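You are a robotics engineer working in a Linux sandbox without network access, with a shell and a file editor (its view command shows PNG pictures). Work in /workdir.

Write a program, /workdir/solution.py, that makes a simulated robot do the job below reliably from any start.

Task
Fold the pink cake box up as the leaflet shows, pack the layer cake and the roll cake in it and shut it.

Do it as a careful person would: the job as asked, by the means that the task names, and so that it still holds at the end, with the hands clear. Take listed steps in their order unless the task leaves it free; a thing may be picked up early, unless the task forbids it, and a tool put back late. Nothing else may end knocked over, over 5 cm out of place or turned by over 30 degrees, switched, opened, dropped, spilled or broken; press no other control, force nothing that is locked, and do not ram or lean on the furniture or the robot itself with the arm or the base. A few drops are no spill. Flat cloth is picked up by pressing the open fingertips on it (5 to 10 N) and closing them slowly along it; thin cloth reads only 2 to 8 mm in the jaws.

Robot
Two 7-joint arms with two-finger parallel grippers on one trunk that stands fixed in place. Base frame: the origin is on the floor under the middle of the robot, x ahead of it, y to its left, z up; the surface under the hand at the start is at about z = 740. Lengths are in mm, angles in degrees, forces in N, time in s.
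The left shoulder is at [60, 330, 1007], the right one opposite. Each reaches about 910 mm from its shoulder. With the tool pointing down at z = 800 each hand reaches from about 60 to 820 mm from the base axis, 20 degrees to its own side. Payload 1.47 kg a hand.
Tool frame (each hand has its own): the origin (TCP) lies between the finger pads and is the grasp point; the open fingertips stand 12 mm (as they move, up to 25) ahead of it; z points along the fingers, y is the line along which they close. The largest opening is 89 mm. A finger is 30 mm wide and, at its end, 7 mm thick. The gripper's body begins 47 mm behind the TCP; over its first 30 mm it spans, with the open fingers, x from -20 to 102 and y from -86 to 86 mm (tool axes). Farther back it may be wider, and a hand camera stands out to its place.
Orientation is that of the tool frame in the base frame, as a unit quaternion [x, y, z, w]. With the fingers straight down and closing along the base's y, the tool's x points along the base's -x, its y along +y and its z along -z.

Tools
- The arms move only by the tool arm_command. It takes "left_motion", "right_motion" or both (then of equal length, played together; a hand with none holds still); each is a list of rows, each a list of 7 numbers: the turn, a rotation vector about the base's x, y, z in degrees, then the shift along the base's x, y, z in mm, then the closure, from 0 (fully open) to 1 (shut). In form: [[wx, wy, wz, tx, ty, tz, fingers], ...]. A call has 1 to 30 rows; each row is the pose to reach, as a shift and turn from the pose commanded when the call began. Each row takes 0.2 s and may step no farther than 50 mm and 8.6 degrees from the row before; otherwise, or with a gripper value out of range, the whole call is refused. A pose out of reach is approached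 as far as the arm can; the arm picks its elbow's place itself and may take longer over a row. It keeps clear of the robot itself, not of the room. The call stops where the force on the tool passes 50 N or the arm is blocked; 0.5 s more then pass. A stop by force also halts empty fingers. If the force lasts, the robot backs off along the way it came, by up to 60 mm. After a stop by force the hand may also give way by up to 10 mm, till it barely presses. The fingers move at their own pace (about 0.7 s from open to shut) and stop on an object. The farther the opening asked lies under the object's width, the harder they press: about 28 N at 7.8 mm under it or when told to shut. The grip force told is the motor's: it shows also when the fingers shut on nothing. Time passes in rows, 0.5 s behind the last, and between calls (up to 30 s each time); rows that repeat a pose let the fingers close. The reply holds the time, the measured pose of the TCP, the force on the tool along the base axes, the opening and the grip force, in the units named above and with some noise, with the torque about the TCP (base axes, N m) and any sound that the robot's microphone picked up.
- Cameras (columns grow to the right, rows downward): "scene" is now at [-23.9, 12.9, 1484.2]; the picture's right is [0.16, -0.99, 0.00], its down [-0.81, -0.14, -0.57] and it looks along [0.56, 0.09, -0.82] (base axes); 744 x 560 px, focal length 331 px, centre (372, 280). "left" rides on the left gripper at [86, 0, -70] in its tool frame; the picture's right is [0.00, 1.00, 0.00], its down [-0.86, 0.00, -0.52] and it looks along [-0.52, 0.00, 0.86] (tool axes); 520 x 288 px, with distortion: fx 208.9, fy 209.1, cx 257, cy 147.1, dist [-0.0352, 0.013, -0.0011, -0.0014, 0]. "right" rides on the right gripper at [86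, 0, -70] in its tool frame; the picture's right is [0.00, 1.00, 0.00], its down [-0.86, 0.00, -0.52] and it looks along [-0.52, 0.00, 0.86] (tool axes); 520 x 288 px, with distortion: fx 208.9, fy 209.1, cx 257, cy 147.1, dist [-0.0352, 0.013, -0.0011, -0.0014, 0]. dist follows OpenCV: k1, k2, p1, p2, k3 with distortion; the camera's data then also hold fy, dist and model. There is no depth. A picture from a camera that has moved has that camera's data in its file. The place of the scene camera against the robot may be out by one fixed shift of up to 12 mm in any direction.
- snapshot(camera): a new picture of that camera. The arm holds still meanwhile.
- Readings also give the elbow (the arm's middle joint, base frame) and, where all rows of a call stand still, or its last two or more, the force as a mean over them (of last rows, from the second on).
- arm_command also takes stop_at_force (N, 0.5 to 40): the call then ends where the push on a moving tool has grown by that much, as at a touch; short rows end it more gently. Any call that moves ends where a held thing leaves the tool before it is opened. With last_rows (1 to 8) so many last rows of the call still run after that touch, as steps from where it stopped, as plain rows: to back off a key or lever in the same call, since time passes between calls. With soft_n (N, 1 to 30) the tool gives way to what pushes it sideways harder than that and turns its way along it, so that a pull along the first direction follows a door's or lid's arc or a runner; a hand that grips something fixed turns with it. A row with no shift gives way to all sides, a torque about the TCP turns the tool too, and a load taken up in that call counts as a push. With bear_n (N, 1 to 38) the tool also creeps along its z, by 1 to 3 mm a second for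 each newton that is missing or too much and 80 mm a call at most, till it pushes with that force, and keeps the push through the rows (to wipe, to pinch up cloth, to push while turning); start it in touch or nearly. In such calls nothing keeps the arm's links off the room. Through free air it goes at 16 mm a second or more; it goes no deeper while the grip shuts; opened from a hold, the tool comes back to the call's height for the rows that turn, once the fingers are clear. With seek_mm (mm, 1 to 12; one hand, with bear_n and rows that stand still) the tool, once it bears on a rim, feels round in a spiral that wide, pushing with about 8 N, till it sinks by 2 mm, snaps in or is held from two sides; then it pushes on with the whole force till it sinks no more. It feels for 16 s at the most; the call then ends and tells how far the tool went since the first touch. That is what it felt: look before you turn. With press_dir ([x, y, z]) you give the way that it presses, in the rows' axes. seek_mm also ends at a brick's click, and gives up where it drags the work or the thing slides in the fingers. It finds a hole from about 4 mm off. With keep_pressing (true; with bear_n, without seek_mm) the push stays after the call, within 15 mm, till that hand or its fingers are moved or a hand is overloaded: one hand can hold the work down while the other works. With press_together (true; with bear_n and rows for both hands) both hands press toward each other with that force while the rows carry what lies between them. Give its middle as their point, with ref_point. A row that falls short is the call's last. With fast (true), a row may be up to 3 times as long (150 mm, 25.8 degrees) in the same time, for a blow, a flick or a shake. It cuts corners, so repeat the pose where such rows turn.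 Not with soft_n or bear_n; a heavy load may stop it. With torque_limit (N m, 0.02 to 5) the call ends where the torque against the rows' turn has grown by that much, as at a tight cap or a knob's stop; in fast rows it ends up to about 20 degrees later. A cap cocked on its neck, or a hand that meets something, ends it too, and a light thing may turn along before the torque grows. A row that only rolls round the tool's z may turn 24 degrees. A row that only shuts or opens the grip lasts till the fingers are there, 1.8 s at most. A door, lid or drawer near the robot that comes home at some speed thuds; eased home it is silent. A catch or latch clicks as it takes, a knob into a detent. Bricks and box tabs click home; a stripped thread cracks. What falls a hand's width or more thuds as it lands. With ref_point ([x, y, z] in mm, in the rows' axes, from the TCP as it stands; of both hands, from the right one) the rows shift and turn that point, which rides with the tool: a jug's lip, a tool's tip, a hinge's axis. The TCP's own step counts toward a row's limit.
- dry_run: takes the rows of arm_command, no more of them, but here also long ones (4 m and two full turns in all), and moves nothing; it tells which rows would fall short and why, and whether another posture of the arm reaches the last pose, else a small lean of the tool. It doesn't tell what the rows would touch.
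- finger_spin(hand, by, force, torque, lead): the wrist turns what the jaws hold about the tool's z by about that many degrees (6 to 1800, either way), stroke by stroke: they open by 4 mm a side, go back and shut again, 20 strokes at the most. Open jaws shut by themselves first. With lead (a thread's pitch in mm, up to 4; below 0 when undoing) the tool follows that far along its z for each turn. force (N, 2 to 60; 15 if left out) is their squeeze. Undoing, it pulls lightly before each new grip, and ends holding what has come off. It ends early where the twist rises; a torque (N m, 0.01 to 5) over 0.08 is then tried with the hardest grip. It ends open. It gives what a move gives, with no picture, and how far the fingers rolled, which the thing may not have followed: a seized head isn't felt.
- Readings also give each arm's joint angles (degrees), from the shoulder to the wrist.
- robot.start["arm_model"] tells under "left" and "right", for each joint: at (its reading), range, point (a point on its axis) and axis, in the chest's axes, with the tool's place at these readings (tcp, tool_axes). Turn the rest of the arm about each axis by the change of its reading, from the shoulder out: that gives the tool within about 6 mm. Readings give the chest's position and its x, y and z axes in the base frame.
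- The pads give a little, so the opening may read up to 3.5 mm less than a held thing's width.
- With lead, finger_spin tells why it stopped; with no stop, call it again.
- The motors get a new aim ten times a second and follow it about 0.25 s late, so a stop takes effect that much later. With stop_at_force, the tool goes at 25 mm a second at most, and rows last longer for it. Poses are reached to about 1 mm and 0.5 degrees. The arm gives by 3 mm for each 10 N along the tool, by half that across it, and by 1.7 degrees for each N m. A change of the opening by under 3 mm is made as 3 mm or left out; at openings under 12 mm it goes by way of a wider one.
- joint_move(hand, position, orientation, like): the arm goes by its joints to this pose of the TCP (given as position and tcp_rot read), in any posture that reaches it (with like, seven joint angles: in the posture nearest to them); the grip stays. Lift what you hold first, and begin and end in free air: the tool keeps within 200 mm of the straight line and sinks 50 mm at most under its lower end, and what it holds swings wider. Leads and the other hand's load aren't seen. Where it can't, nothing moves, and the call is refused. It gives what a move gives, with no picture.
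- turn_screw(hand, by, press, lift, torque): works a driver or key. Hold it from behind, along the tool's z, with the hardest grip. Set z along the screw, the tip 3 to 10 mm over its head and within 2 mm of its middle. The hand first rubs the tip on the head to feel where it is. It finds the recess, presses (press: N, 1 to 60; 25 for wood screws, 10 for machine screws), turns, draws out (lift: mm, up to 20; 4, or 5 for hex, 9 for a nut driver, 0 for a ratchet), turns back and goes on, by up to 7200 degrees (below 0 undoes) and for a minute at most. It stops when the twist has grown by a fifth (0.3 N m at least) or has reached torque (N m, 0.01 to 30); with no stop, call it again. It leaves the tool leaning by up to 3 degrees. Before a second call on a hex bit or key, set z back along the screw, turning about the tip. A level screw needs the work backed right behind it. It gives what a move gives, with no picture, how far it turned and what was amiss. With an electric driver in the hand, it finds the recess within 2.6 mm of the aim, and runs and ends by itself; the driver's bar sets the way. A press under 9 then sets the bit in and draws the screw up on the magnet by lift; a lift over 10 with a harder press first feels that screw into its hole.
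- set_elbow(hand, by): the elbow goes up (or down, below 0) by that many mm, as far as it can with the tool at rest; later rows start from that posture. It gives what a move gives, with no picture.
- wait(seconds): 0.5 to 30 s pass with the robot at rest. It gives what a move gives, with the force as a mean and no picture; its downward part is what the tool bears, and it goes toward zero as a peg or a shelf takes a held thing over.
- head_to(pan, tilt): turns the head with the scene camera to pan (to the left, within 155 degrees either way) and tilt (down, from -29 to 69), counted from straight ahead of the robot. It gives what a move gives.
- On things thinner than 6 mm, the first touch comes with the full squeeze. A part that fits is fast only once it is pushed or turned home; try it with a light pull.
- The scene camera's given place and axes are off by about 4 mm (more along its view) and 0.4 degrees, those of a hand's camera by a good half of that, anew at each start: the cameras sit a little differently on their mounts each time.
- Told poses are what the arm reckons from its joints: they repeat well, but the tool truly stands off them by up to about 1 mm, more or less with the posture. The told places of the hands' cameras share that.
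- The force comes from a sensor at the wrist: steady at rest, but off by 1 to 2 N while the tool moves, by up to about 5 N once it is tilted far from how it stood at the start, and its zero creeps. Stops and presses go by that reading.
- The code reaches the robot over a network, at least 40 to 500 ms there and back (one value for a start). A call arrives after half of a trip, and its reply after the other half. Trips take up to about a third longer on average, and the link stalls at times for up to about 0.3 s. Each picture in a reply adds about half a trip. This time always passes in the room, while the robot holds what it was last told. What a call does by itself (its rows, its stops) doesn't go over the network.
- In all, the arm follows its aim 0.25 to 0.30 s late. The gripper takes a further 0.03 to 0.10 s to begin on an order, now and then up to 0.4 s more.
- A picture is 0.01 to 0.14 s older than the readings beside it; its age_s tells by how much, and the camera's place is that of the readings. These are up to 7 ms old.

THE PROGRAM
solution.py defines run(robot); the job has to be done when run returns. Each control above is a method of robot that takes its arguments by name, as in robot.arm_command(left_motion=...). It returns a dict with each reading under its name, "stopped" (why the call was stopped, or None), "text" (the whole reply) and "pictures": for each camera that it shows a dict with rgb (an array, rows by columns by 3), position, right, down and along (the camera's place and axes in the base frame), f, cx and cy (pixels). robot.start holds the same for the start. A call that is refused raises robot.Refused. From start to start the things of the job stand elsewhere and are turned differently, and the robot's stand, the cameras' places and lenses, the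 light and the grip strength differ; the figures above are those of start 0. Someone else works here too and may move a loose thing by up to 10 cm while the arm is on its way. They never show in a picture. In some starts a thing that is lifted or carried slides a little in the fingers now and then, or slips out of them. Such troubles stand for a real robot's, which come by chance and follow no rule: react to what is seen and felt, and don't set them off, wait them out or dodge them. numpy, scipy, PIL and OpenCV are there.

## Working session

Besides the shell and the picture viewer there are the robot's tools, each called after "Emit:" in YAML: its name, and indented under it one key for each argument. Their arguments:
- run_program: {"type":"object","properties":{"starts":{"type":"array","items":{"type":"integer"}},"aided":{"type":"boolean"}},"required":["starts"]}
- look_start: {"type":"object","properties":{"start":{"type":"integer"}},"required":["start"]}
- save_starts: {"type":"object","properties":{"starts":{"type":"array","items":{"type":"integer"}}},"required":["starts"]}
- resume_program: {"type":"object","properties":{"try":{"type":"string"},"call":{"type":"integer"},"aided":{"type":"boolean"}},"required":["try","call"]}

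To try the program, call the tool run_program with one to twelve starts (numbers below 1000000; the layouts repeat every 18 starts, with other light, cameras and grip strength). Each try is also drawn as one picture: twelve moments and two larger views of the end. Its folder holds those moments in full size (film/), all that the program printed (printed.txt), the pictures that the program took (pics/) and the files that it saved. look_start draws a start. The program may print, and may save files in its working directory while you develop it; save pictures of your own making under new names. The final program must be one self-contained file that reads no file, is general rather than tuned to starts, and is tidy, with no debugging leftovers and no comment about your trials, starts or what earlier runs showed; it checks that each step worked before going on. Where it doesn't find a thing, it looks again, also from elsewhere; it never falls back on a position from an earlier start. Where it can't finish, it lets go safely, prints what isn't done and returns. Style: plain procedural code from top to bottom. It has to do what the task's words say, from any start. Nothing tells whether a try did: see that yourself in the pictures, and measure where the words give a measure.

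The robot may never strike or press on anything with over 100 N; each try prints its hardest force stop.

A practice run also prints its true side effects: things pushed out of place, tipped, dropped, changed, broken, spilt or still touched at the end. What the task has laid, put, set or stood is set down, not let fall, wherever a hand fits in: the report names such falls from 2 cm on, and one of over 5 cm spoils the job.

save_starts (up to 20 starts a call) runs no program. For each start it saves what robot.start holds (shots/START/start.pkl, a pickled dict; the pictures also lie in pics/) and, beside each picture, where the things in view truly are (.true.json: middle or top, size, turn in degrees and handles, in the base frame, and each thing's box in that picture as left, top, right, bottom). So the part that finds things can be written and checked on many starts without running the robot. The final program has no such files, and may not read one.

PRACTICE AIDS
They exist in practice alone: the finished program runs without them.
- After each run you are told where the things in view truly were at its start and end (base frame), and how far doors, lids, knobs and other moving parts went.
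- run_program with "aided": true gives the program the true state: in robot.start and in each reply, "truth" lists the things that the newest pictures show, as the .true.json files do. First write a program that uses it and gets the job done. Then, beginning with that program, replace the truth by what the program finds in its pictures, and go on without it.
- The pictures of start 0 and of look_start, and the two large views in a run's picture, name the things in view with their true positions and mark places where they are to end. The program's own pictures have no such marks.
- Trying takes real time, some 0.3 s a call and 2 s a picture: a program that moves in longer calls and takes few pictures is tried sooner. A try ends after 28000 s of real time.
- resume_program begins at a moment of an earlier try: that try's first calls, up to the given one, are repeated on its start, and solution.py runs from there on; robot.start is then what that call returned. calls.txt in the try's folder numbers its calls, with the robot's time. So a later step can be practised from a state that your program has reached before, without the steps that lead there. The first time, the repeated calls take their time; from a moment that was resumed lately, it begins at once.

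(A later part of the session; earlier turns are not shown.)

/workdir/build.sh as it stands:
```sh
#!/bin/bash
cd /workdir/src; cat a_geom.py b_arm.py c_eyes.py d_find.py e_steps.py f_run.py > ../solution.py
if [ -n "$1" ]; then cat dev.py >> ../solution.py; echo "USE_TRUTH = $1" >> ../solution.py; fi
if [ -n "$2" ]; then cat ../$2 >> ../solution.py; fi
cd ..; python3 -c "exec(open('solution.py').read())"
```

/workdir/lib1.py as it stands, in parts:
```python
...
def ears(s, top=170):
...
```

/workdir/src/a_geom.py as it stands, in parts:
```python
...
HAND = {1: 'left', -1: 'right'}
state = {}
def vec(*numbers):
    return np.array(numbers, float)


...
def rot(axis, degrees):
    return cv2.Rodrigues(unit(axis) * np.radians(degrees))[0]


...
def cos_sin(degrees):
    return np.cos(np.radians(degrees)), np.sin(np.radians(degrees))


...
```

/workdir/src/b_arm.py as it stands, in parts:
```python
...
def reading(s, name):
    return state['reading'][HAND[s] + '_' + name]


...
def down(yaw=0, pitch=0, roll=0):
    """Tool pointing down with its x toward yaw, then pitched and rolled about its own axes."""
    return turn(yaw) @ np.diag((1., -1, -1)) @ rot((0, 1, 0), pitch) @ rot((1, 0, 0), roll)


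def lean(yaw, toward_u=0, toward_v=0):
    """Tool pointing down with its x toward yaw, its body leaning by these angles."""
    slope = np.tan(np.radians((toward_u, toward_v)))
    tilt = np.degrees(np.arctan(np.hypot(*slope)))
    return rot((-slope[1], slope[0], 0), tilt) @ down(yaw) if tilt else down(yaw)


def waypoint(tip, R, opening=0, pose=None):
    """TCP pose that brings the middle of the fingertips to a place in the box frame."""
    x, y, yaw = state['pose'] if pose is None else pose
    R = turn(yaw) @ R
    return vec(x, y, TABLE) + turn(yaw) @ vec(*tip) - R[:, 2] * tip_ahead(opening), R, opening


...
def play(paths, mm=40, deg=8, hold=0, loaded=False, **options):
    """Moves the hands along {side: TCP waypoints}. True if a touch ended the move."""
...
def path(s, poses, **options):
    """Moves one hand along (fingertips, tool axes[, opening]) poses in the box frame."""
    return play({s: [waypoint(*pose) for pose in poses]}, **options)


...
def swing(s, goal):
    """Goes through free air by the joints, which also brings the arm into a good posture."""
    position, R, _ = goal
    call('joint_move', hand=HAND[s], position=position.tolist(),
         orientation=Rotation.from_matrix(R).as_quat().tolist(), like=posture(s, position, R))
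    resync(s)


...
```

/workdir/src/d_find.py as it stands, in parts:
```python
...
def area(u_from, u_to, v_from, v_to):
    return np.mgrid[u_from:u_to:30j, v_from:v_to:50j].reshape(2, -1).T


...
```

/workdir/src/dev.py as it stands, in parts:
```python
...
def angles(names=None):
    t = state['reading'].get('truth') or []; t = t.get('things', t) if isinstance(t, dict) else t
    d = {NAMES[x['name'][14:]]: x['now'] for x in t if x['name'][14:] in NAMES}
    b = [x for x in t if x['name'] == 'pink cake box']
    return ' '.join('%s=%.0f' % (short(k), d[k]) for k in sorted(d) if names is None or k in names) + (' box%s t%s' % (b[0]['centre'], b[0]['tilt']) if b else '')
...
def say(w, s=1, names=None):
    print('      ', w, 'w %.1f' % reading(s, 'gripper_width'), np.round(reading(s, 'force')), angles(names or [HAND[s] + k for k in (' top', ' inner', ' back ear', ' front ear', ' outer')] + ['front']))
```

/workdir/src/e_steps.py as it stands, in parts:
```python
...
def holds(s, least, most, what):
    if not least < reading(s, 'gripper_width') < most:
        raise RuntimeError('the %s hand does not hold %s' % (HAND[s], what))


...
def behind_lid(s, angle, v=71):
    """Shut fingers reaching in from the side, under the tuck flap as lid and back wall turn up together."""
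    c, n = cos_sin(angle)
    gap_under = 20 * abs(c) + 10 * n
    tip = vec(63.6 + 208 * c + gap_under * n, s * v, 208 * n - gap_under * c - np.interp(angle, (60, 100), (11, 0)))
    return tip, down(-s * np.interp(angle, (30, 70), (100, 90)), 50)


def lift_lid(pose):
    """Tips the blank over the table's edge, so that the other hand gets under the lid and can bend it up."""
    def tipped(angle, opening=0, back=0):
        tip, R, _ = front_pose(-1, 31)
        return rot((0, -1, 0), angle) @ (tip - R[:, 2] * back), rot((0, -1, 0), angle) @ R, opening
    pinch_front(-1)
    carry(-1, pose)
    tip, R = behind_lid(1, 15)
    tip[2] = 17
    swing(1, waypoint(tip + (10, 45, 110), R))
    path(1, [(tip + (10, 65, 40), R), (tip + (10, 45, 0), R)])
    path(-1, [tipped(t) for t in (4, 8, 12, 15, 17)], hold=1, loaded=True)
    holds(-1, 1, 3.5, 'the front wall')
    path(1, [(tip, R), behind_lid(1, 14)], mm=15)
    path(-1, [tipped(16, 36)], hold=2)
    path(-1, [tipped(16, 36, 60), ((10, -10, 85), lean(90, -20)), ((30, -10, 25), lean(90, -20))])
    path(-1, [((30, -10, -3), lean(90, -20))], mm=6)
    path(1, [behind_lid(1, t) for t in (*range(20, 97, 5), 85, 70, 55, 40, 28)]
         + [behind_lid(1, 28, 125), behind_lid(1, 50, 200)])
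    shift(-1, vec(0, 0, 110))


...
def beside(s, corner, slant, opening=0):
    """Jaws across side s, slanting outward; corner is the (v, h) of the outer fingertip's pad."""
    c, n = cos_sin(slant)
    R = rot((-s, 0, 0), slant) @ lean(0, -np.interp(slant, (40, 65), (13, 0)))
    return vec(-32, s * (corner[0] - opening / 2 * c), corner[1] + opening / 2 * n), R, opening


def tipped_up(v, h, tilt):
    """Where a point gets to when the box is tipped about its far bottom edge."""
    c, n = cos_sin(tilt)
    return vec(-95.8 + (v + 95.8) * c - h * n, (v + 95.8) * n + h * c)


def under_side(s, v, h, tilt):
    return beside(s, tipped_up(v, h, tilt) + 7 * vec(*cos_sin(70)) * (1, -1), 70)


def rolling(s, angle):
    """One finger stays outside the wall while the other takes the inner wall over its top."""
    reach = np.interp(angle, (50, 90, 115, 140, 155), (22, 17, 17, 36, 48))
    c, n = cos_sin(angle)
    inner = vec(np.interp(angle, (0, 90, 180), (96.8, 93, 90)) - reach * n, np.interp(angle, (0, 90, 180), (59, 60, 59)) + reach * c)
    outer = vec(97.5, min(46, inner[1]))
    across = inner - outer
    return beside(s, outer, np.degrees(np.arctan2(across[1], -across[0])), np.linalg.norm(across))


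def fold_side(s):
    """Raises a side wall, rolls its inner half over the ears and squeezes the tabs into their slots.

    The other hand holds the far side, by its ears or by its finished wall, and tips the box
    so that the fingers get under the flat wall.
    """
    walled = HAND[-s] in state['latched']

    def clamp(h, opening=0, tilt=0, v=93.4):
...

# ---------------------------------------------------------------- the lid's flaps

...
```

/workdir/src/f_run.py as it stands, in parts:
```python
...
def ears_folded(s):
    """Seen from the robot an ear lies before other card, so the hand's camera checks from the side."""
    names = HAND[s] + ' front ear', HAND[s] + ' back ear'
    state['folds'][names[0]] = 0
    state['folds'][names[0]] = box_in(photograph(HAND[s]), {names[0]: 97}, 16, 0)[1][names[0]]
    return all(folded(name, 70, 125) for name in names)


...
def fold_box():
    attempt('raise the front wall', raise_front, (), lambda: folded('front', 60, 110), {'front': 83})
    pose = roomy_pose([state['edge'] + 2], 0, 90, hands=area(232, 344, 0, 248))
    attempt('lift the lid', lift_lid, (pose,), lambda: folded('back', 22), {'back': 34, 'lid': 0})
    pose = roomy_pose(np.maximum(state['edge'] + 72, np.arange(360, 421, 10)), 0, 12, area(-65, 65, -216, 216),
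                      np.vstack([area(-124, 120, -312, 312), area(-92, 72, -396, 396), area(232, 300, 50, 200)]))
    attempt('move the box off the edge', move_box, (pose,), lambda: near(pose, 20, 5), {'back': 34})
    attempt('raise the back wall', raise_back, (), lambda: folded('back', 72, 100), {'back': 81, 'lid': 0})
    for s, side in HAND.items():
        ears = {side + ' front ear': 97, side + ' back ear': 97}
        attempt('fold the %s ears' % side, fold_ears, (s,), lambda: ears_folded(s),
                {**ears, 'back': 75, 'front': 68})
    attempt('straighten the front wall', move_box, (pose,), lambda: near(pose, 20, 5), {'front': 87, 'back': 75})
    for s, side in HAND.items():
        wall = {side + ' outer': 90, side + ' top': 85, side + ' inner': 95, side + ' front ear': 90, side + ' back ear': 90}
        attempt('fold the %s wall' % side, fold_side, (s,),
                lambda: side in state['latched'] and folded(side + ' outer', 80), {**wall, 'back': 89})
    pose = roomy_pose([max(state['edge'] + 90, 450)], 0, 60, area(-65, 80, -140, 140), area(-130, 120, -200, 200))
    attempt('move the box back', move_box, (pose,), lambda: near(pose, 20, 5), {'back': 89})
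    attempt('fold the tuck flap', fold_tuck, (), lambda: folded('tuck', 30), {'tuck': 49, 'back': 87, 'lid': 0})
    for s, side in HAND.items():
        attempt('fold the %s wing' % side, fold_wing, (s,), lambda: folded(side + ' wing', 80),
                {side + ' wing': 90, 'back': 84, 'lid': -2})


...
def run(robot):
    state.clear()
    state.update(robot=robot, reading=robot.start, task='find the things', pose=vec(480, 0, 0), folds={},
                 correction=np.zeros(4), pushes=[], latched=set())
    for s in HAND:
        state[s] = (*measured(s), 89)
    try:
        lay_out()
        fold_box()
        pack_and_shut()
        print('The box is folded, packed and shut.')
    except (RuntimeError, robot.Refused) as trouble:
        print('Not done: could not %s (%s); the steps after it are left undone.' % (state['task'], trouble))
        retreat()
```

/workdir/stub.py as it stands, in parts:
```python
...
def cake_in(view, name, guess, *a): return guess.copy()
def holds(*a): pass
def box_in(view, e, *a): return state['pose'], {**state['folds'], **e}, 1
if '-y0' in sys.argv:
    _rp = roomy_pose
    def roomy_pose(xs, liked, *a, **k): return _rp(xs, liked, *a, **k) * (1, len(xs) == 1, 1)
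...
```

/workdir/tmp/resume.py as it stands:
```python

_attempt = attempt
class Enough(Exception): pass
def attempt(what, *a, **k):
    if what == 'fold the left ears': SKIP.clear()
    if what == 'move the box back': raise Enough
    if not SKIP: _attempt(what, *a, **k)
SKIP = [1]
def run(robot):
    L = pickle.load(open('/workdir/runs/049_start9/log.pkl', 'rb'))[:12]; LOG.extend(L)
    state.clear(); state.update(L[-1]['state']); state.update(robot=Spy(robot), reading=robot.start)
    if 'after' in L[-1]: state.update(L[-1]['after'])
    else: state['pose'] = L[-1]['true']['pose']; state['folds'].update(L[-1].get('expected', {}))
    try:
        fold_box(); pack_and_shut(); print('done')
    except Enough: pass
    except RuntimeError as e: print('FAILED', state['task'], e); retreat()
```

```bash
cd /workdir && python3 - <<'EOF'
s=open('/workdir/src/e_steps.py').read()
a=s.index("def fold_side(s):")
b=s.index("# ---------------------------------------------------------------- the lid's flaps")
s=s[:a]+'''def roll_inner_wall(s):
    """Rolls the raised wall's inner half over the ears and seats its tabs. True if it then stands firm."""
    path(s, [beside(s, (98, 46), 80, opening) for opening in (0, 17, 34, 34)])
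    path(s, [rolling(s, t) for t in range(15, 146, 5)])
    call('wait', seconds=10)
    say('rolled', s)
    path(s, [rolling(s, t) for t in (150, 155, 160)])
    path(s, [beside(s, (93.5, 13), 0)], hold=4)
    path(s, [beside(s, (98, 14), 0, 10)], hold=5)
    say('eased', s)
    path(s, [beside(s, (105, 16), 0, 24)], hold=3)
    path(s, [beside(s, (105, 72), 0, 24), beside(s, (93, 72), 0)], hold=2)
    unloaded = reading(s, 'force')[2]
    path(s, [beside(s, (93, 64), 0), beside(s, (93, 57.5), 0)], mm=4, hold=8)
    say('pressed', s)
    firm = reading(s, 'force')[2] > unloaded + 5
    path(s, [beside(s, (93, 110), 0), beside(s, (200, 130), 0)])
    return firm


def fold_side(s):
    """Raises a side wall and rolls it over the ears.

    The other hand holds the far side, by its ears or by its finished wall, and tips the box
    so that the fingers get under the flat wall.
    """
    walled, side = -s in state['walled'], HAND[s]

    def clamp(h, opening=0, tilt=0, v=93.4):
        v, h = tipped_up(-v, h + (22.2 if walled else 2.2), tilt)
        return vec(4, s * v, h), rot((s, 0, 0), tilt) @ lean(s * 180, -8), opening

    def outside(angle, reach, tilt=0):
        c, n = cos_sin(angle)
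        return under_side(s, 95.8 + reach * c + n, 1 + reach * n - c, tilt)
    tip, R, opening = clamp(4, 36, v=94)
    way_in = [(tip + (-70, -s * 20, 120), down(s * 90), opening)] + [
        (tip + offset, R, opening) for offset in ((-40, 0, 100), (-8, 0, 60), (0, 0, 4))]
    aside = ((0, s * 230, 165), down(-s * 45, 30))
    path(-s, way_in)
    if not walled:
        path(-s, [(tip - (0, 0, 4), R, opening)], mm=3)
        path(s, [aside, behind_lid(s, 58, 200)] + [behind_lid(s, t) for t in (58, 65, 75, 85, 89, 92)])
    path(-s, [clamp(1.5, 26), clamp(2.5, 16), clamp(3)], hold=3)
    holds(-s, *((5, 8) if walled else (1, 3.5)), 'the far side')
    if not walled:
        path(s, [behind_lid(s, 80), behind_lid(s, 70), behind_lid(s, 70, 200), aside])

    path(s, [beside(s, (250, 120), 50), under_side(s, 240, -18, 12)])
    path(-s, [clamp(3.5, 0, 12)], mm=10, deg=3, hold=1, loaded=True)
    path(s, [under_side(s, v, h, 12) for v, h in ((203, -14), (200, 0), (192, 24), (176, 42), (155, 48))], mm=15)
    stages = ((45, 62, 9), (55, 52, 5), (65, 48, 2), (72, 47, 0), (80, 47, 0), (90, 47, 0))
    play({-s: [waypoint(*clamp(3.5 if tilt else 2.5, 0, tilt)) for _, _, tilt in stages],
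          s: [waypoint(*outside(*stage)) for stage in stages]}, mm=6, deg=2)
    state['folds'].update({side + ' outer': 50, side + ' top': 40, side + ' inner': 55})
    for again in (False, True, True):
        if again:
            path(s, [beside(s, (200, 90), 50)] + [outside(t, 47) for t in (25, 45, 60, 72, 80, 90)], mm=15)
        if roll_inner_wall(s):
            state['walled'].add(s)
            break
    path(-s, [clamp(8, 40, v=94)], hold=2)
    path(-s, way_in[2::-1])


'''+s[b:]
s=s.replace('''    """One finger stays outside the wall while the other takes the inner wall over its top."""
''','''    """One finger stays outside the wall while the other takes the inner wall over its top.

    It pushes close to the two creases at first, so that the outer one of them gives way before the inner one.
    """
''')
open('/workdir/src/e_steps.py','w').write(s)
s=open('/workdir/src/f_run.py').read()
s=s.replace("side in state['latched']","s in state['walled']").replace("latched=set()","walled=set()")
s=s.replace("side + ' top': 85, side + ' inner': 95,","side + ' top': 90, side + ' inner': 90,")
s=s.replace("ears = {side + ' front ear': 97, side + ' back ear': 97}","ears = {side + ' front ear': 92, side + ' back ear': 90}").replace("{names[0]: 97}","{names[0]: 92}")
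open('/workdir/src/f_run.py','w').write(s)
EOF
cut -c1-200 runs/049_start2/printed.txt | head -20
cat > tmp/x.py <<'EOF'
state_fix = True
_ll = lift_lid
def lift_lid(pose):
    global call
    inner = call
    def call(control, **a):
        r = inner(control, **a); t = r['truth']; b = [x for x in t if x['name'] == 'pink cake box']
        print('   ', control[:3], [h[0] for h in HAND.values() if h + '_motion' in a], np.round(r['left_force']), np.round(r['right_force']), r['right_gripper_width'], b and (b[0]['centre'], b[0]['yaw'], b[0]['tilt']), angles(['back', 'front', 'lid', 'tuck']).split(' box')[0]); return r
    _ll(pose); raise Enough
EOF
python3 rs.py 049_start2 'lift the lid' 'move the box off the edge' tmp/x.py
```

```text
   9 find the things [411.  98.  30.] err [  2.2 -10.6   0.4] 
     survey [ 0.8 -1.   0.7] edge 253.5 corr [ 0.5  7.  -2.5  0.4]
  30 measure the blank [411.  98.  30.] err [ 0.8 -1.   0.7] 
      scene layer [604. 328. 753.  33.] err [ 1.   0.5 -1.   0.4]
      scene roll  [ 608. -270.  752. -143.] err [ 4.6  4.4  0.  -0.1]
      scene layer [550. 410. 752.  33.] err [-3.9 -1.8  0.   1.5]
  66 push the board off [411.  98.  30.] err [ 0.6 -0.3  1.1] 
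  81 drag the blank to  [355.  60.  32.] err [ 1.7 -0.5  0.3] 
 128 raise the front wa [356.  62.  32.] err [ 1.3 -1.2  0.2] front=86/83
 165 lift the lid [244.   2.  -6.] err [ 1.1 -0.3  0.1] back=nan/2 lid=nan/-2
 200 lift the lid [252.   0.  -4.] err [ 1.4 -0.4  0.4] back=nan/34 lid=nan/0
 215 move the box off t [379.   2.   0.] err [0.4 0.2 0.8] back=nan/33
 268 raise the back wal [378.   2.   0.] err [0.5 1.  0.9] back=nan/81 lid=nan/2
 321 fold the left ears [379.   2.   0.] err [1.1 0.7 0.9] LFE=98/97 LBE=95/94 back=nan/64 front=nan/64
      front ear by hand 97
 376 fold the right ear [379.   2.   0.] err [0.1 1.3 0.7] RFE=97/97 RBE=100/94 back=nan/61 front=nan/64
      front ear by hand 97
 391 straighten the fro [380.   0.   0.] err [0.5 1.2 0.8] front=nan/87 back=nan/62
 451 fold the left wall [379.   1.   0.] err [1.1 1.1 1.1] LO=51/50 LT=26/86 LI=71/95 LFE=90/90 LBE=90/44 back=nan/80
Trouble while trying to fold the left wall: a hand fell short of its pose
call 49 t 128.7 after raise the front wall
```

Emit:
resume_program:
  try: "049_start2"
  call: 49
  aided: true

```text
start 2: the program ran to its end; ended at 162 s after 12 calls; force stops 0; side effects: layer board was pushed out of place; picture: runs/063_start2/film.png
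truly, at the start (base frame, mm): pink cake box middle [411.0, 98.0, 741.0], turned -60.0 degrees; layer cake middle [604.0, 328.0, 771.0], turned 33.0 degrees; pink cake box inside top [414.0, 100.0, 742.0], turned -60.0 degrees; roll cake middle [608.0, -270.0, 769.0], turned -143.0 degrees; pink cake box left lid wing middle [516.0, 287.0, 741.0], turned to -0.0 degrees (shut 90.0, open 0.0); black work board middle [604.0, 328.0, 748.0], turned 33.0 degrees; pink cake box left back ear middle [428.0, 249.0, 741.0], turned to 0.0 degrees (shut 90.0, open 0.0); pink cake box lid middle [570.0, 191.0, 741.0], turned to -0.1 degrees (shut 90.0, open 0.0); pink cake box tuck flap middle [646.0, 236.0, 741.0], turned to -0.1 degrees (shut 90.0, open 0.0); pink cake box back wall middle [491.0, 145.0, 741.0], turned to 0.0 degrees (shut 90.0, open 0.0); pink cake box left wall top middle [332.0, 233.0, 741.0], turned to 0.0 degrees (shut 90.0, open 0.0); pink cake box left outer wall middle [348.0, 206.0, 741.0], turned to 0.0 degrees (shut 90.0, open 0.0); pink cake box left inner wall middle [316.0, 259.0, 741.0], turned to 0.0 degrees (shut 90.0, open 0.0); pink cake box right lid wing middle [627.0, 98.0, 741.0], turned to 0.0 degrees (shut 90.0, open 0.0); pink cake box left front ear middle [271.0, 157.0, 741.0], turned to 0.0 degrees (shut 90.0, open 0.0); pink cake box right back ear middle [551.0, 39.0, 741.0], turned to -0.0 degrees (shut 90.0, open 0.0)
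truly, at the end (base frame, mm): pink cake box middle [246.0, 0.0, 741.0], turned -95.0 degrees; layer cake middle [550.0, 410.0, 769.0], turned 33.0 degrees; pink cake box inside top [250.0, 0.0, 742.0], turned -95.0 degrees; roll cake middle [608.0, -270.0, 769.0], turned -143.0 degrees; pink cake box front wall middle [181.0, 6.0, 770.0], turned to 86.2 degrees (shut 90.0, open 0.0); pink cake box back wall middle [339.0, -9.0, 741.0], turned to 0.0 degrees (shut 90.0, open 0.0); pink cake box right outer wall middle [235.0, -124.0, 741.0], turned to 0.0 degrees (shut 90.0, open 0.0); pink cake box right front ear middle [170.0, -115.0, 768.0], turned to 0.2 degrees (shut 90.0, open 0.0); pink cake box right back ear middle [326.0, -130.0, 741.0], turned to 0.1 degrees (shut 90.0, open 0.0); pink cake box left outer wall middle [258.0, 125.0, 741.0], turned to 0.0 degrees (shut 90.0, open 0.0); pink cake box left front ear middle [193.0, 127.0, 768.0], turned to 0.2 degrees (shut 90.0, open 0.0); pink cake box left back ear middle [348.0, 113.0, 741.0], turned to 0.2 degrees (shut 90.0, open 0.0); pink cake box left lid wing middle [442.0, 91.0, 741.0], turned to 0.1 degrees (shut 90.0, open 0.0); pink cake box lid middle [429.0, -17.0, 741.0], turned to -0.0 degrees (shut 90.0, open 0.0); pink cake box right wall top middle [232.0, -156.0, 741.0], turned to 0.0 degrees (shut 90.0, open 0.0); pink cake box left wall top middle [261.0, 156.0, 741.0], turned to 0.0 degrees (shut 90.0, open 0.0)
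truly, parts that move: pink cake box left lid wing turns from 90 (shut) to 0 (open) degrees: -0 at the start, -0 to 0.1 on the way, 0.1 at the end; pink cake box left back ear turns from 90 (shut) to 0 (open) degrees: 0 at the start, 0 to 0.3 on the way, 0.2 at the end; pink cake box lid turns from 90 (shut) to 0 (open) degrees: -0.1 at the start, -0.6 to 0.2 on the way, -0 at the end; pink cake box tuck flap turns from 90 (shut) to 0 (open) degrees: -0.1 at the start, -0.1 to 0.1 on the way, 0.1 at the end; pink cake box back wall turns from 90 (shut) to 0 (open) degrees: 0 at the start, -1.7 to 0.6 on the way, 0 at the end; pink cake box left wall top turns from 90 (shut) to 0 (open) degrees: 0 at the start, 0 to 0 on the way, 0 at the end; pink cake box left outer wall turns from 90 (shut) to 0 (open) degrees: 0 at the start, 0 to 0.1 on the way, 0 at the end; pink cake box left inner wall turns from 90 (shut) to 0 (open) degrees: 0 at the start, 0 to 0 on the way, 0 at the end
    arm ['r'] [ 0.  0. -0.] [-0. -0.  0.] 49.2 ([356.0, 62.0, 741.0], -58.0, 0) back=0 front=86
    arm ['r'] [ 0.  0. -0.] [ 0. -0. -0.] 2.1 ([354.0, 62.0, 741.0], -58.0, 0) back=0 front=90
    arm ['r'] [ 0.  0. -0.] [ 0. -0. -0.] 2.1 ([255.0, 0.0, 742.0], -90.0, 1) back=1 front=89
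    joi [] [ 1. -1.  2.] [ 0. -0. -0.] 2.1 ([256.0, 1.0, 742.0], -90.0, 1) back=1 front=89 tuck=0
    arm ['l'] [ 1. -1.  2.] [ 0. -0.  0.] 2.1 ([256.0, 1.0, 742.0], -90.0, 1) back=1 front=89 lid=0 tuck=0
    arm ['r'] [ 1. -1.  2.] [ 0. -1.  1.] 2.1 ([254.0, 0.0, 742.0], -90.0, 17) back=-2 front=90 lid=-1 tuck=0
    arm ['l'] [ 1. -1.  2.] [0. 0. 1.] 2.1 ([254.0, 1.0, 742.0], -90.0, 17) back=-2 front=90 lid=-1 tuck=0
    arm ['r'] [ 1. -1.  2.] [ 0. -1.  0.] 35.9 ([246.0, -1.0, 741.0], -95.0, 0) back=-0 front=86 lid=0 tuck=0
    arm ['r'] [ 1. -1.  2.] [ 0. -0.  0.] 0.0 ([246.0, -1.0, 741.0], -95.0, 0) back=-0 front=86 lid=0 tuck=0
    arm ['r'] [ 1. -1.  2.] [-0. -6. 17.] 0.0 ([247.0, 0.0, 741.0], -95.0, 0) back=0 front=86 lid=-0 tuck=0
    arm ['l'] [ 1. -2.  3.] [-0. -5. 16.] 0.0 ([247.0, 0.0, 741.0], -95.0, 0) back=0 front=86 lid=-0
    arm ['r'] [ 1. -1.  3.] [ 0. -0.  0.] 0.0 ([246.0, 0.0, 741.0], -95.0, 0) back=0 front=86 lid=-0
```

```bash
cd /workdir && python3 - <<'EOF'
s=open('/workdir/src/e_steps.py').read()
a=s.index("    tip, R = behind_lid(1, 15)\n")
b=s.index("    path(-1, [((30, -10, -3), lean(90, -20))], mm=6)")
s=s[:a]+'''    tip, R = vec(274, 58, 25), down(-110, 68)
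    swing(1, waypoint(tip + (20, 60, 110), R))
    path(-1, [tipped(t) for t in (4, 8, 12, 15, 18)], hold=1, loaded=True)
    holds(-1, 1, 3.5, 'the front wall')
    path(1, [(tip + (20, 60, 60), R), (tip + (14, 45, 8), R), (tip, R)], mm=20)
    path(-1, [tipped(t) for t in (15, 13, 11.5)], hold=1)
    path(-1, [tipped(11.5, 36)], hold=2)
    path(-1, [tipped(11.5, 36, 60), ((10, -10, 85), lean(90, -20)), ((30, -10, 25), lean(90, -20))])
'''+s[b:]
s=s.replace("for t in (*range(20, 97, 5), 85,","for t in (*range(25, 97, 5), 85,")
open('/workdir/src/e_steps.py','w').write(s)
s=open('/workdir/src/f_run.py').read()
s=s.replace("hands=area(232, 344, 0, 248)","hands=area(232, 385, 0, 262)")
open('/workdir/src/f_run.py','w').write(s)
s=open('/workdir/stub.py').read()
s=s.replace("def holds(*a): pass","def holds(*a): pass\ndef say(*a): pass\n_riw = roll_inner_wall\ndef roll_inner_wall(s): _riw(s); return True")
open('/workdir/stub.py','w').write(s)
EOF
./build.sh; for n in 0 1 2 3 4 5 6 7 8 9 10 11 12 13 14 15 16 17; do echo "== $n"; python3 stub.py $n -r -c 2>&1 | cut -c1-170; done
```

```text
== 0
[403.  80.] [303.   0.] [410.   0.] [450.  54.] The box is folded, packed and shut.
622.2000000000006 []
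   ('fold the left wall', 'right') margin 4 855 [  22.   10.   13.  150.   23.    8. -168.] [ 411. -100.  770.] 0
   ('fold the right wall', 'left') margin 3 1064 [  33.    5.    1.  150.   25.   12. -169.] [411. 104. 789.] 0
   ('fold the right ears', 'roll cake', 'cake') 8 625 right [ 511. -152.  776.]
   ('fold the right ears', 'roll cake', 'board') 17 625 right [ 511. -152.  776.]
== 1
[498. -13.] [401.   0.] [471.  12.] [489.   0.] The box is folded, packed and shut.
623.0000000000007 []
   ('lift the lid', 'left') margin -766 276 [ 45. 115.  52.   0.  31. 173. -48.] [458.  90. 963.] 744
   ('move the box off the edge', 'left') margin -634 351 [ 30. 115.   4.   0.  17. 175.  48.] [387. 251. 934.] 612
   ('raise the back wall', 'left') margin -747 436 [ 47. 115.  33.   0.  60. 167. -19.] [366. 102. 879.] 725
   ('fold the left ears', 'left') margin -746 530 [ 26. 115.  15.   0.  58. 152.  88.] [456. 106. 840.] 724
   ('fold the right ears', 'left') margin -636 699 [-22. 115. -18.   0.  71. 163.  60.] [451. 262. 934.] 614
   ('straighten the front wall', 'left') margin -642 750 [-26. 115. -18.   0.  74. 160.  60.] [451. 262. 934.] 620
   ('fold the left wall', 'left') margin -1249 964 [-121.  115.  -24.    0.  101.  133.   63.] [434. 105. 821.] 1227
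   ('fold the right wall', 'left') margin -805 1075 [-172. -113.  105.    0.   67.  142.  -54.] [472. 115. 789.] 783
   ('move the box back', 'left') margin -673 1252 [-172. -110.  114.    0.   80.  153.  103.] [452. 261. 934.] 651
   ('fold the tuck flap', 'left') margin -747 1368 [-172. -113.  108.    0.   77.  142.   31.] [422.  35. 834.] 725
   ('fold the left wing', 'left') margin -996 1419 [-172. -113.  104.    0.   69.  129.  167.] [592. 219. 895.] 974
== 2
[355.  98.] [255.   0.] [380.   0.] [450.   0.] The box is folded, packed and shut.
665.6000000000005 [(1, 'layer cake', array([-0.5,  0.8,  0. ]), 100)]
   ('fold the left wall', 'right') margin 2 940 [  28.    6.   11.  154.   29.    7. -170.] [ 381. -100.  770.] 0
   ('fold the right wall', 'left') margin 5 1149 [  43.    1.   -6.  155.   26.   11. -167.] [381. 104. 789.] 0
== 3
[450. 102.] [352.   0.] [422.   0.] [450.   0.] The box is folded, packed and shut.
663.0000000000006 [(1, 'layer cake', array([-0.1,  1. ,  0. ]), 52)]
   ('fold the left wall', 'right') margin 5 944 [  20.   11.   13.  148.   21.    9. -167.] [ 423. -100.  770.] 0
   ('fold the right wall', 'left') margin 3 1153 [  30.    7.    2.  148.   24.   13. -169.] [423. 104. 789.] 0
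== 4
[512. -28.] [409.   0.] [479.   0.] [497.   0.] The box is folded, packed and shut.
625.0000000000005 []
   ('lift the lid', 'left') margin 0 239 [ -19.   86.   59.   37.    4.   90. -106.] [711. 139. 834.] 14
   ('raise the back wall', 'left') margin 2 414 [  -0.   83.   12.   24.   37.   83. -106.] [749. 119. 795.] 0
== 5
[396.   7.] [295. -30.] [420.   0.] [450.   0.] The box is folded, packed and shut.
623.4000000000004 []
   ('fold the left wall', 'right') margin 5 854 [  20.   11.   13.  148.   22.    9. -167.] [ 421. -100.  770.] 0
   ('fold the right wall', 'left') margin 3 1063 [  31.    6.    2.  148.   24.   13. -169.] [421. 104. 789.] 0
   ('lift the lid', 'layer cake', 'cake') 16 234 left [591.  94. 782.]
   ('lift the lid', 'layer cake', 'board') 18 234 left [591.  94. 782.]
== 6
[457.  90.] [355.  36.] [425.   0.] [450.   0.] The box is folded, packed and shut.
632.4000000000005 []
   ('fold the left wall', 'right') margin 5 898 [  20.   11.   13.  147.   21.    9. -167.] [ 426. -100.  770.] 0
   ('fold the right wall', 'left') margin 3 1107 [  30.    7.    3.  148.   24.   13. -169.] [426. 104. 789.] 0
   ('fold the right ears', 'roll cake', 'cake') 6 668 right [ 526. -152.  776.]
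== 7
[452. -22.] [353.   0.] [423.   0.] [450.   0.] The box is folded, packed and shut.
667.8000000000005 [(-1, 'roll cake', array([ 0.5, -0.9,  0. ]), 60)]
   ('fold the left wall', 'right') margin 5 939 [  20.   11.   13.  148.   21.    9. -167.] [ 424. -100.  770.] 0
   ('fold the right wall', 'left') margin 3 1148 [  30.    7.    3.  148.   24.   13. -169.] [424. 104. 789.] 0
== 8
[383. -22.] [281.   0.] [410.   0.] [450.   0.] The box is folded, packed and shut.
637.0000000000007 []
   ('fold the left wall', 'right') margin 4 909 [  22.   10.   13.  150.   23.    8. -168.] [ 411. -100.  770.] 0
   ('fold the right wall', 'left') margin 3 1118 [  33.    5.    1.  150.   25.   12. -169.] [411. 104. 789.] 0
   ('fold the right ears', 'roll cake', 'cake') 9 680 right [ 491. -152.  776.]
== 9
[351. 116.] [250.   0.] [370.   0.] [450.   6.] The box is folded, packed and shut.
623.0000000000005 []
   ('raise the back wall', 'left') margin 5 438 [  23.  -34.    6.  173.   80.   47. -124.] [265.  90. 879.] 0
   ('fold the left wall', 'right') margin 2 856 [  31.    5.    9.  156.   31.    6. -170.] [ 371. -100.  770.] 0
   ('fold the right ears', 'roll cake', 'cake') 6 626 right [ 471. -152.  776.]
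== 10
[394. -34.] [289.  -6.] [420.   0.] [450.   0.] The box is folded, packed and shut.
624.0000000000006 []
   ('fold the left wall', 'right') margin 5 869 [  20.   11.   13.  148.   22.    9. -167.] [ 421. -100.  770.] 0
   ('fold the right wall', 'left') margin 3 1078 [  31.    6.    2.  148.   24.   13. -169.] [421. 104. 789.] 0
   ('lift the lid', 'layer cake', 'cake') 14 249 left [585. 118. 782.]
== 11
[351. -61.] [252. -66.] [380.   0.] [450.  -6.] The box is folded, packed and shut.
634.6000000000007 []
   ('lift the lid', 'right') margin 2 283 [ 40. -20.  36. 176. -20.  17.   4.] [ 174. -101.  773.] 0
   ('fold the left wall', 'right') margin 2 910 [  28.    6.   11.  154.   29.    7. -170.] [ 381. -100.  770.] 0
   ('fold the right wall', 'left') margin 5 1119 [  43.    1.   -6.  155.   26.   11. -167.] [381. 104. 789.] 0
   ('lift the lid', 'layer cake', 'cake') 10 290 left [548.  58. 782.]
   ('fold the left ears', 'layer cake', 'cake') 6 566 left [461. 152. 776.]
== 12
[389. 118.] [286.   0.] [360.   6.] [450.   0.] The box is folded, packed and shut.
635.4000000000005 []
   ('raise the back wall', 'left') margin 2 478 [  23.  -38.    5.  176.   79.   47. -122.] [255.  96. 879.] 0
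   ('fold the left ears', 'left') margin 5 586 [ 29. -19.  18. 173.  36.  22. -47.] [254. 144. 785.] 0
   ('fold the left wall', 'left') margin 4 881 [ 23. -55. -19. 174.   3.  34. -40.] [351. 245. 926.] 0
   ('fold the left wall', 'right') margin 4 896 [  34.    5.    8.  157.   31.    6. -168.] [361. -94. 770.] 0
   ('fold the right ears', 'roll cake', 'cake') 6 667 right [ 441. -146.  776.]
== 13
[392. -61.] [289. -84.] [420. -12.] [450.   0.] The box is folded, packed and shut.
663.6000000000006 [(-1, 'roll cake', array([ 0.3, -1. ,  0. ]), 36)]
   ('lift the lid', 'right') margin 1 300 [ 31. -20.  34. 177. -24.  13.  -4.] [ 211. -119.  773.] 0
   ('lift the lid', 'layer cake', 'cake') 16 307 left [585.  40. 782.]
   ('raise the back wall', 'layer cake', 'cake') 14 481 left [690. 136. 795.]
   ('fold the left ears', 'layer cake', 'cake') 7 582 left [521. 140. 776.]
== 14
[451. -43.] [349. -90.] [420. -12.] [450.   0.] The box is folded, packed and shut.
622.8000000000005 []
   ('lift the lid', 'layer cake', 'cake') 10 247 left [645.  34. 782.]
   ('lift the lid', 'layer cake', 'board') 16 247 left [645.  34. 782.]
   ('raise the back wall', 'layer cake', 'cake') 14 421 left [690. 107. 795.]
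== 15
[362. -30.] [261. -12.] [360.   0.] [450.   0.] The box is folded, packed and shut.
622.6000000000005 []
   ('raise the back wall', 'left') margin 3 435 [  25.  -37.    6.  175.   80.   46. -123.] [255.  90. 879.] 0
   ('fold the left wall', 'left') margin 4 838 [ 24. -54. -19. 174.   3.  34. -38.] [351. 239. 926.] 0
   ('fold the left wall', 'right') margin 1 853 [  34.    4.    7.  157.   33.    6. -170.] [ 361. -100.  770.] 0
   ('fold the left ears', 'layer cake', 'cake') 15 507 left [461. 172. 790.]
== 16
[454.  96.] [355.   6.] [425.   0.] [450.   0.] The box is folded, packed and shut.
637.4000000000004 []
   ('fold the left wall', 'right') margin 5 913 [  20.   11.   13.  147.   21.    9. -167.] [ 426. -100.  770.] 0
   ('fold the right wall', 'left') margin 3 1122 [  30.    7.    3.  148.   24.   13. -169.] [426. 104. 789.] 0
== 17
[456.  43.] [355.   0.] [425.   0.] [450.   0.] The box is folded, packed and shut.
622.0000000000005 []
   ('fold the left wall', 'right') margin 5 855 [  20.   11.   13.  147.   21.    9. -167.] [ 426. -100.  770.] 0
   ('fold the right wall', 'left') margin 3 1064 [  30.    7.    3.  148.   24.   13. -169.] [426. 104. 789.] 0
   ('fold the right ears', 'roll cake', 'cake') 6 625 right [ 526. -152.  776.]
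```

```bash
cd /workdir && python3 - <<'EOF'
s=open('/workdir/src/e_steps.py').read()
s=s.replace("vec(274, 58, 25), down(-110, 68)","vec(274, 58, 25), down(-102, 68)").replace("tip + (20, 60, 110), R))","tip + (0, 60, 110), R))").replace("(tip + (20, 60, 60), R), (tip + (14, 45, 8), R)","(tip + (10, 60, 50), R), (tip + (9, 45, 8), R)")
open('/workdir/src/e_steps.py','w').write(s)
s=open('/workdir/src/f_run.py').read()
s=s.replace("hands=area(232, 385, 0, 262)","hands=area(232, 365, 0, 262)")
open('/workdir/src/f_run.py','w').write(s)
EOF
./build.sh; for n in 1 4 11 13 14; do echo "== $n"; python3 stub.py $n -r -c 2>&1 | grep -v "wall'" | cut -c1-170; done; ./build.sh False
```

```text
== 1
[498. -13.] [401.   0.] [471.  12.] [489.   0.] The box is folded, packed and shut.
623.2000000000006 []
== 4
[512. -28.] [409.   0.] [479.   0.] [497.   0.] The box is folded, packed and shut.
625.2000000000004 []
== 11
[351. -61.] [252. -66.] [380.   0.] [450.  -6.] The box is folded, packed and shut.
634.8000000000006 []
   ('lift the lid', 'right') margin 2 283 [ 40. -20.  36. 176. -20.  17.   4.] [ 174. -101.  773.] 0
   ('lift the lid', 'layer cake', 'cake') 13 291 left [540.  59. 782.]
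   ('fold the left ears', 'layer cake', 'cake') 6 567 left [461. 152. 776.]
== 13
[392. -61.] [289. -84.] [420. -12.] [450.   0.] The box is folded, packed and shut.
663.8000000000005 [(-1, 'roll cake', array([ 0.3, -1. ,  0. ]), 36)]
   ('lift the lid', 'right') margin 1 300 [ 31. -20.  34. 177. -24.  13.  -4.] [ 211. -119.  773.] 0
   ('lift the lid', 'layer cake', 'cake') 17 308 left [577.  41. 782.]
   ('lift the lid', 'layer cake', 'board') 18 308 left [577.  41. 782.]
   ('fold the left ears', 'layer cake', 'cake') 7 583 left [521. 140. 776.]
== 14
[451. -43.] [349. -90.] [420. -12.] [450.   0.] The box is folded, packed and shut.
623.0000000000005 []
   ('lift the lid', 'layer cake', 'cake') 10 248 left [637.  35. 782.]
```

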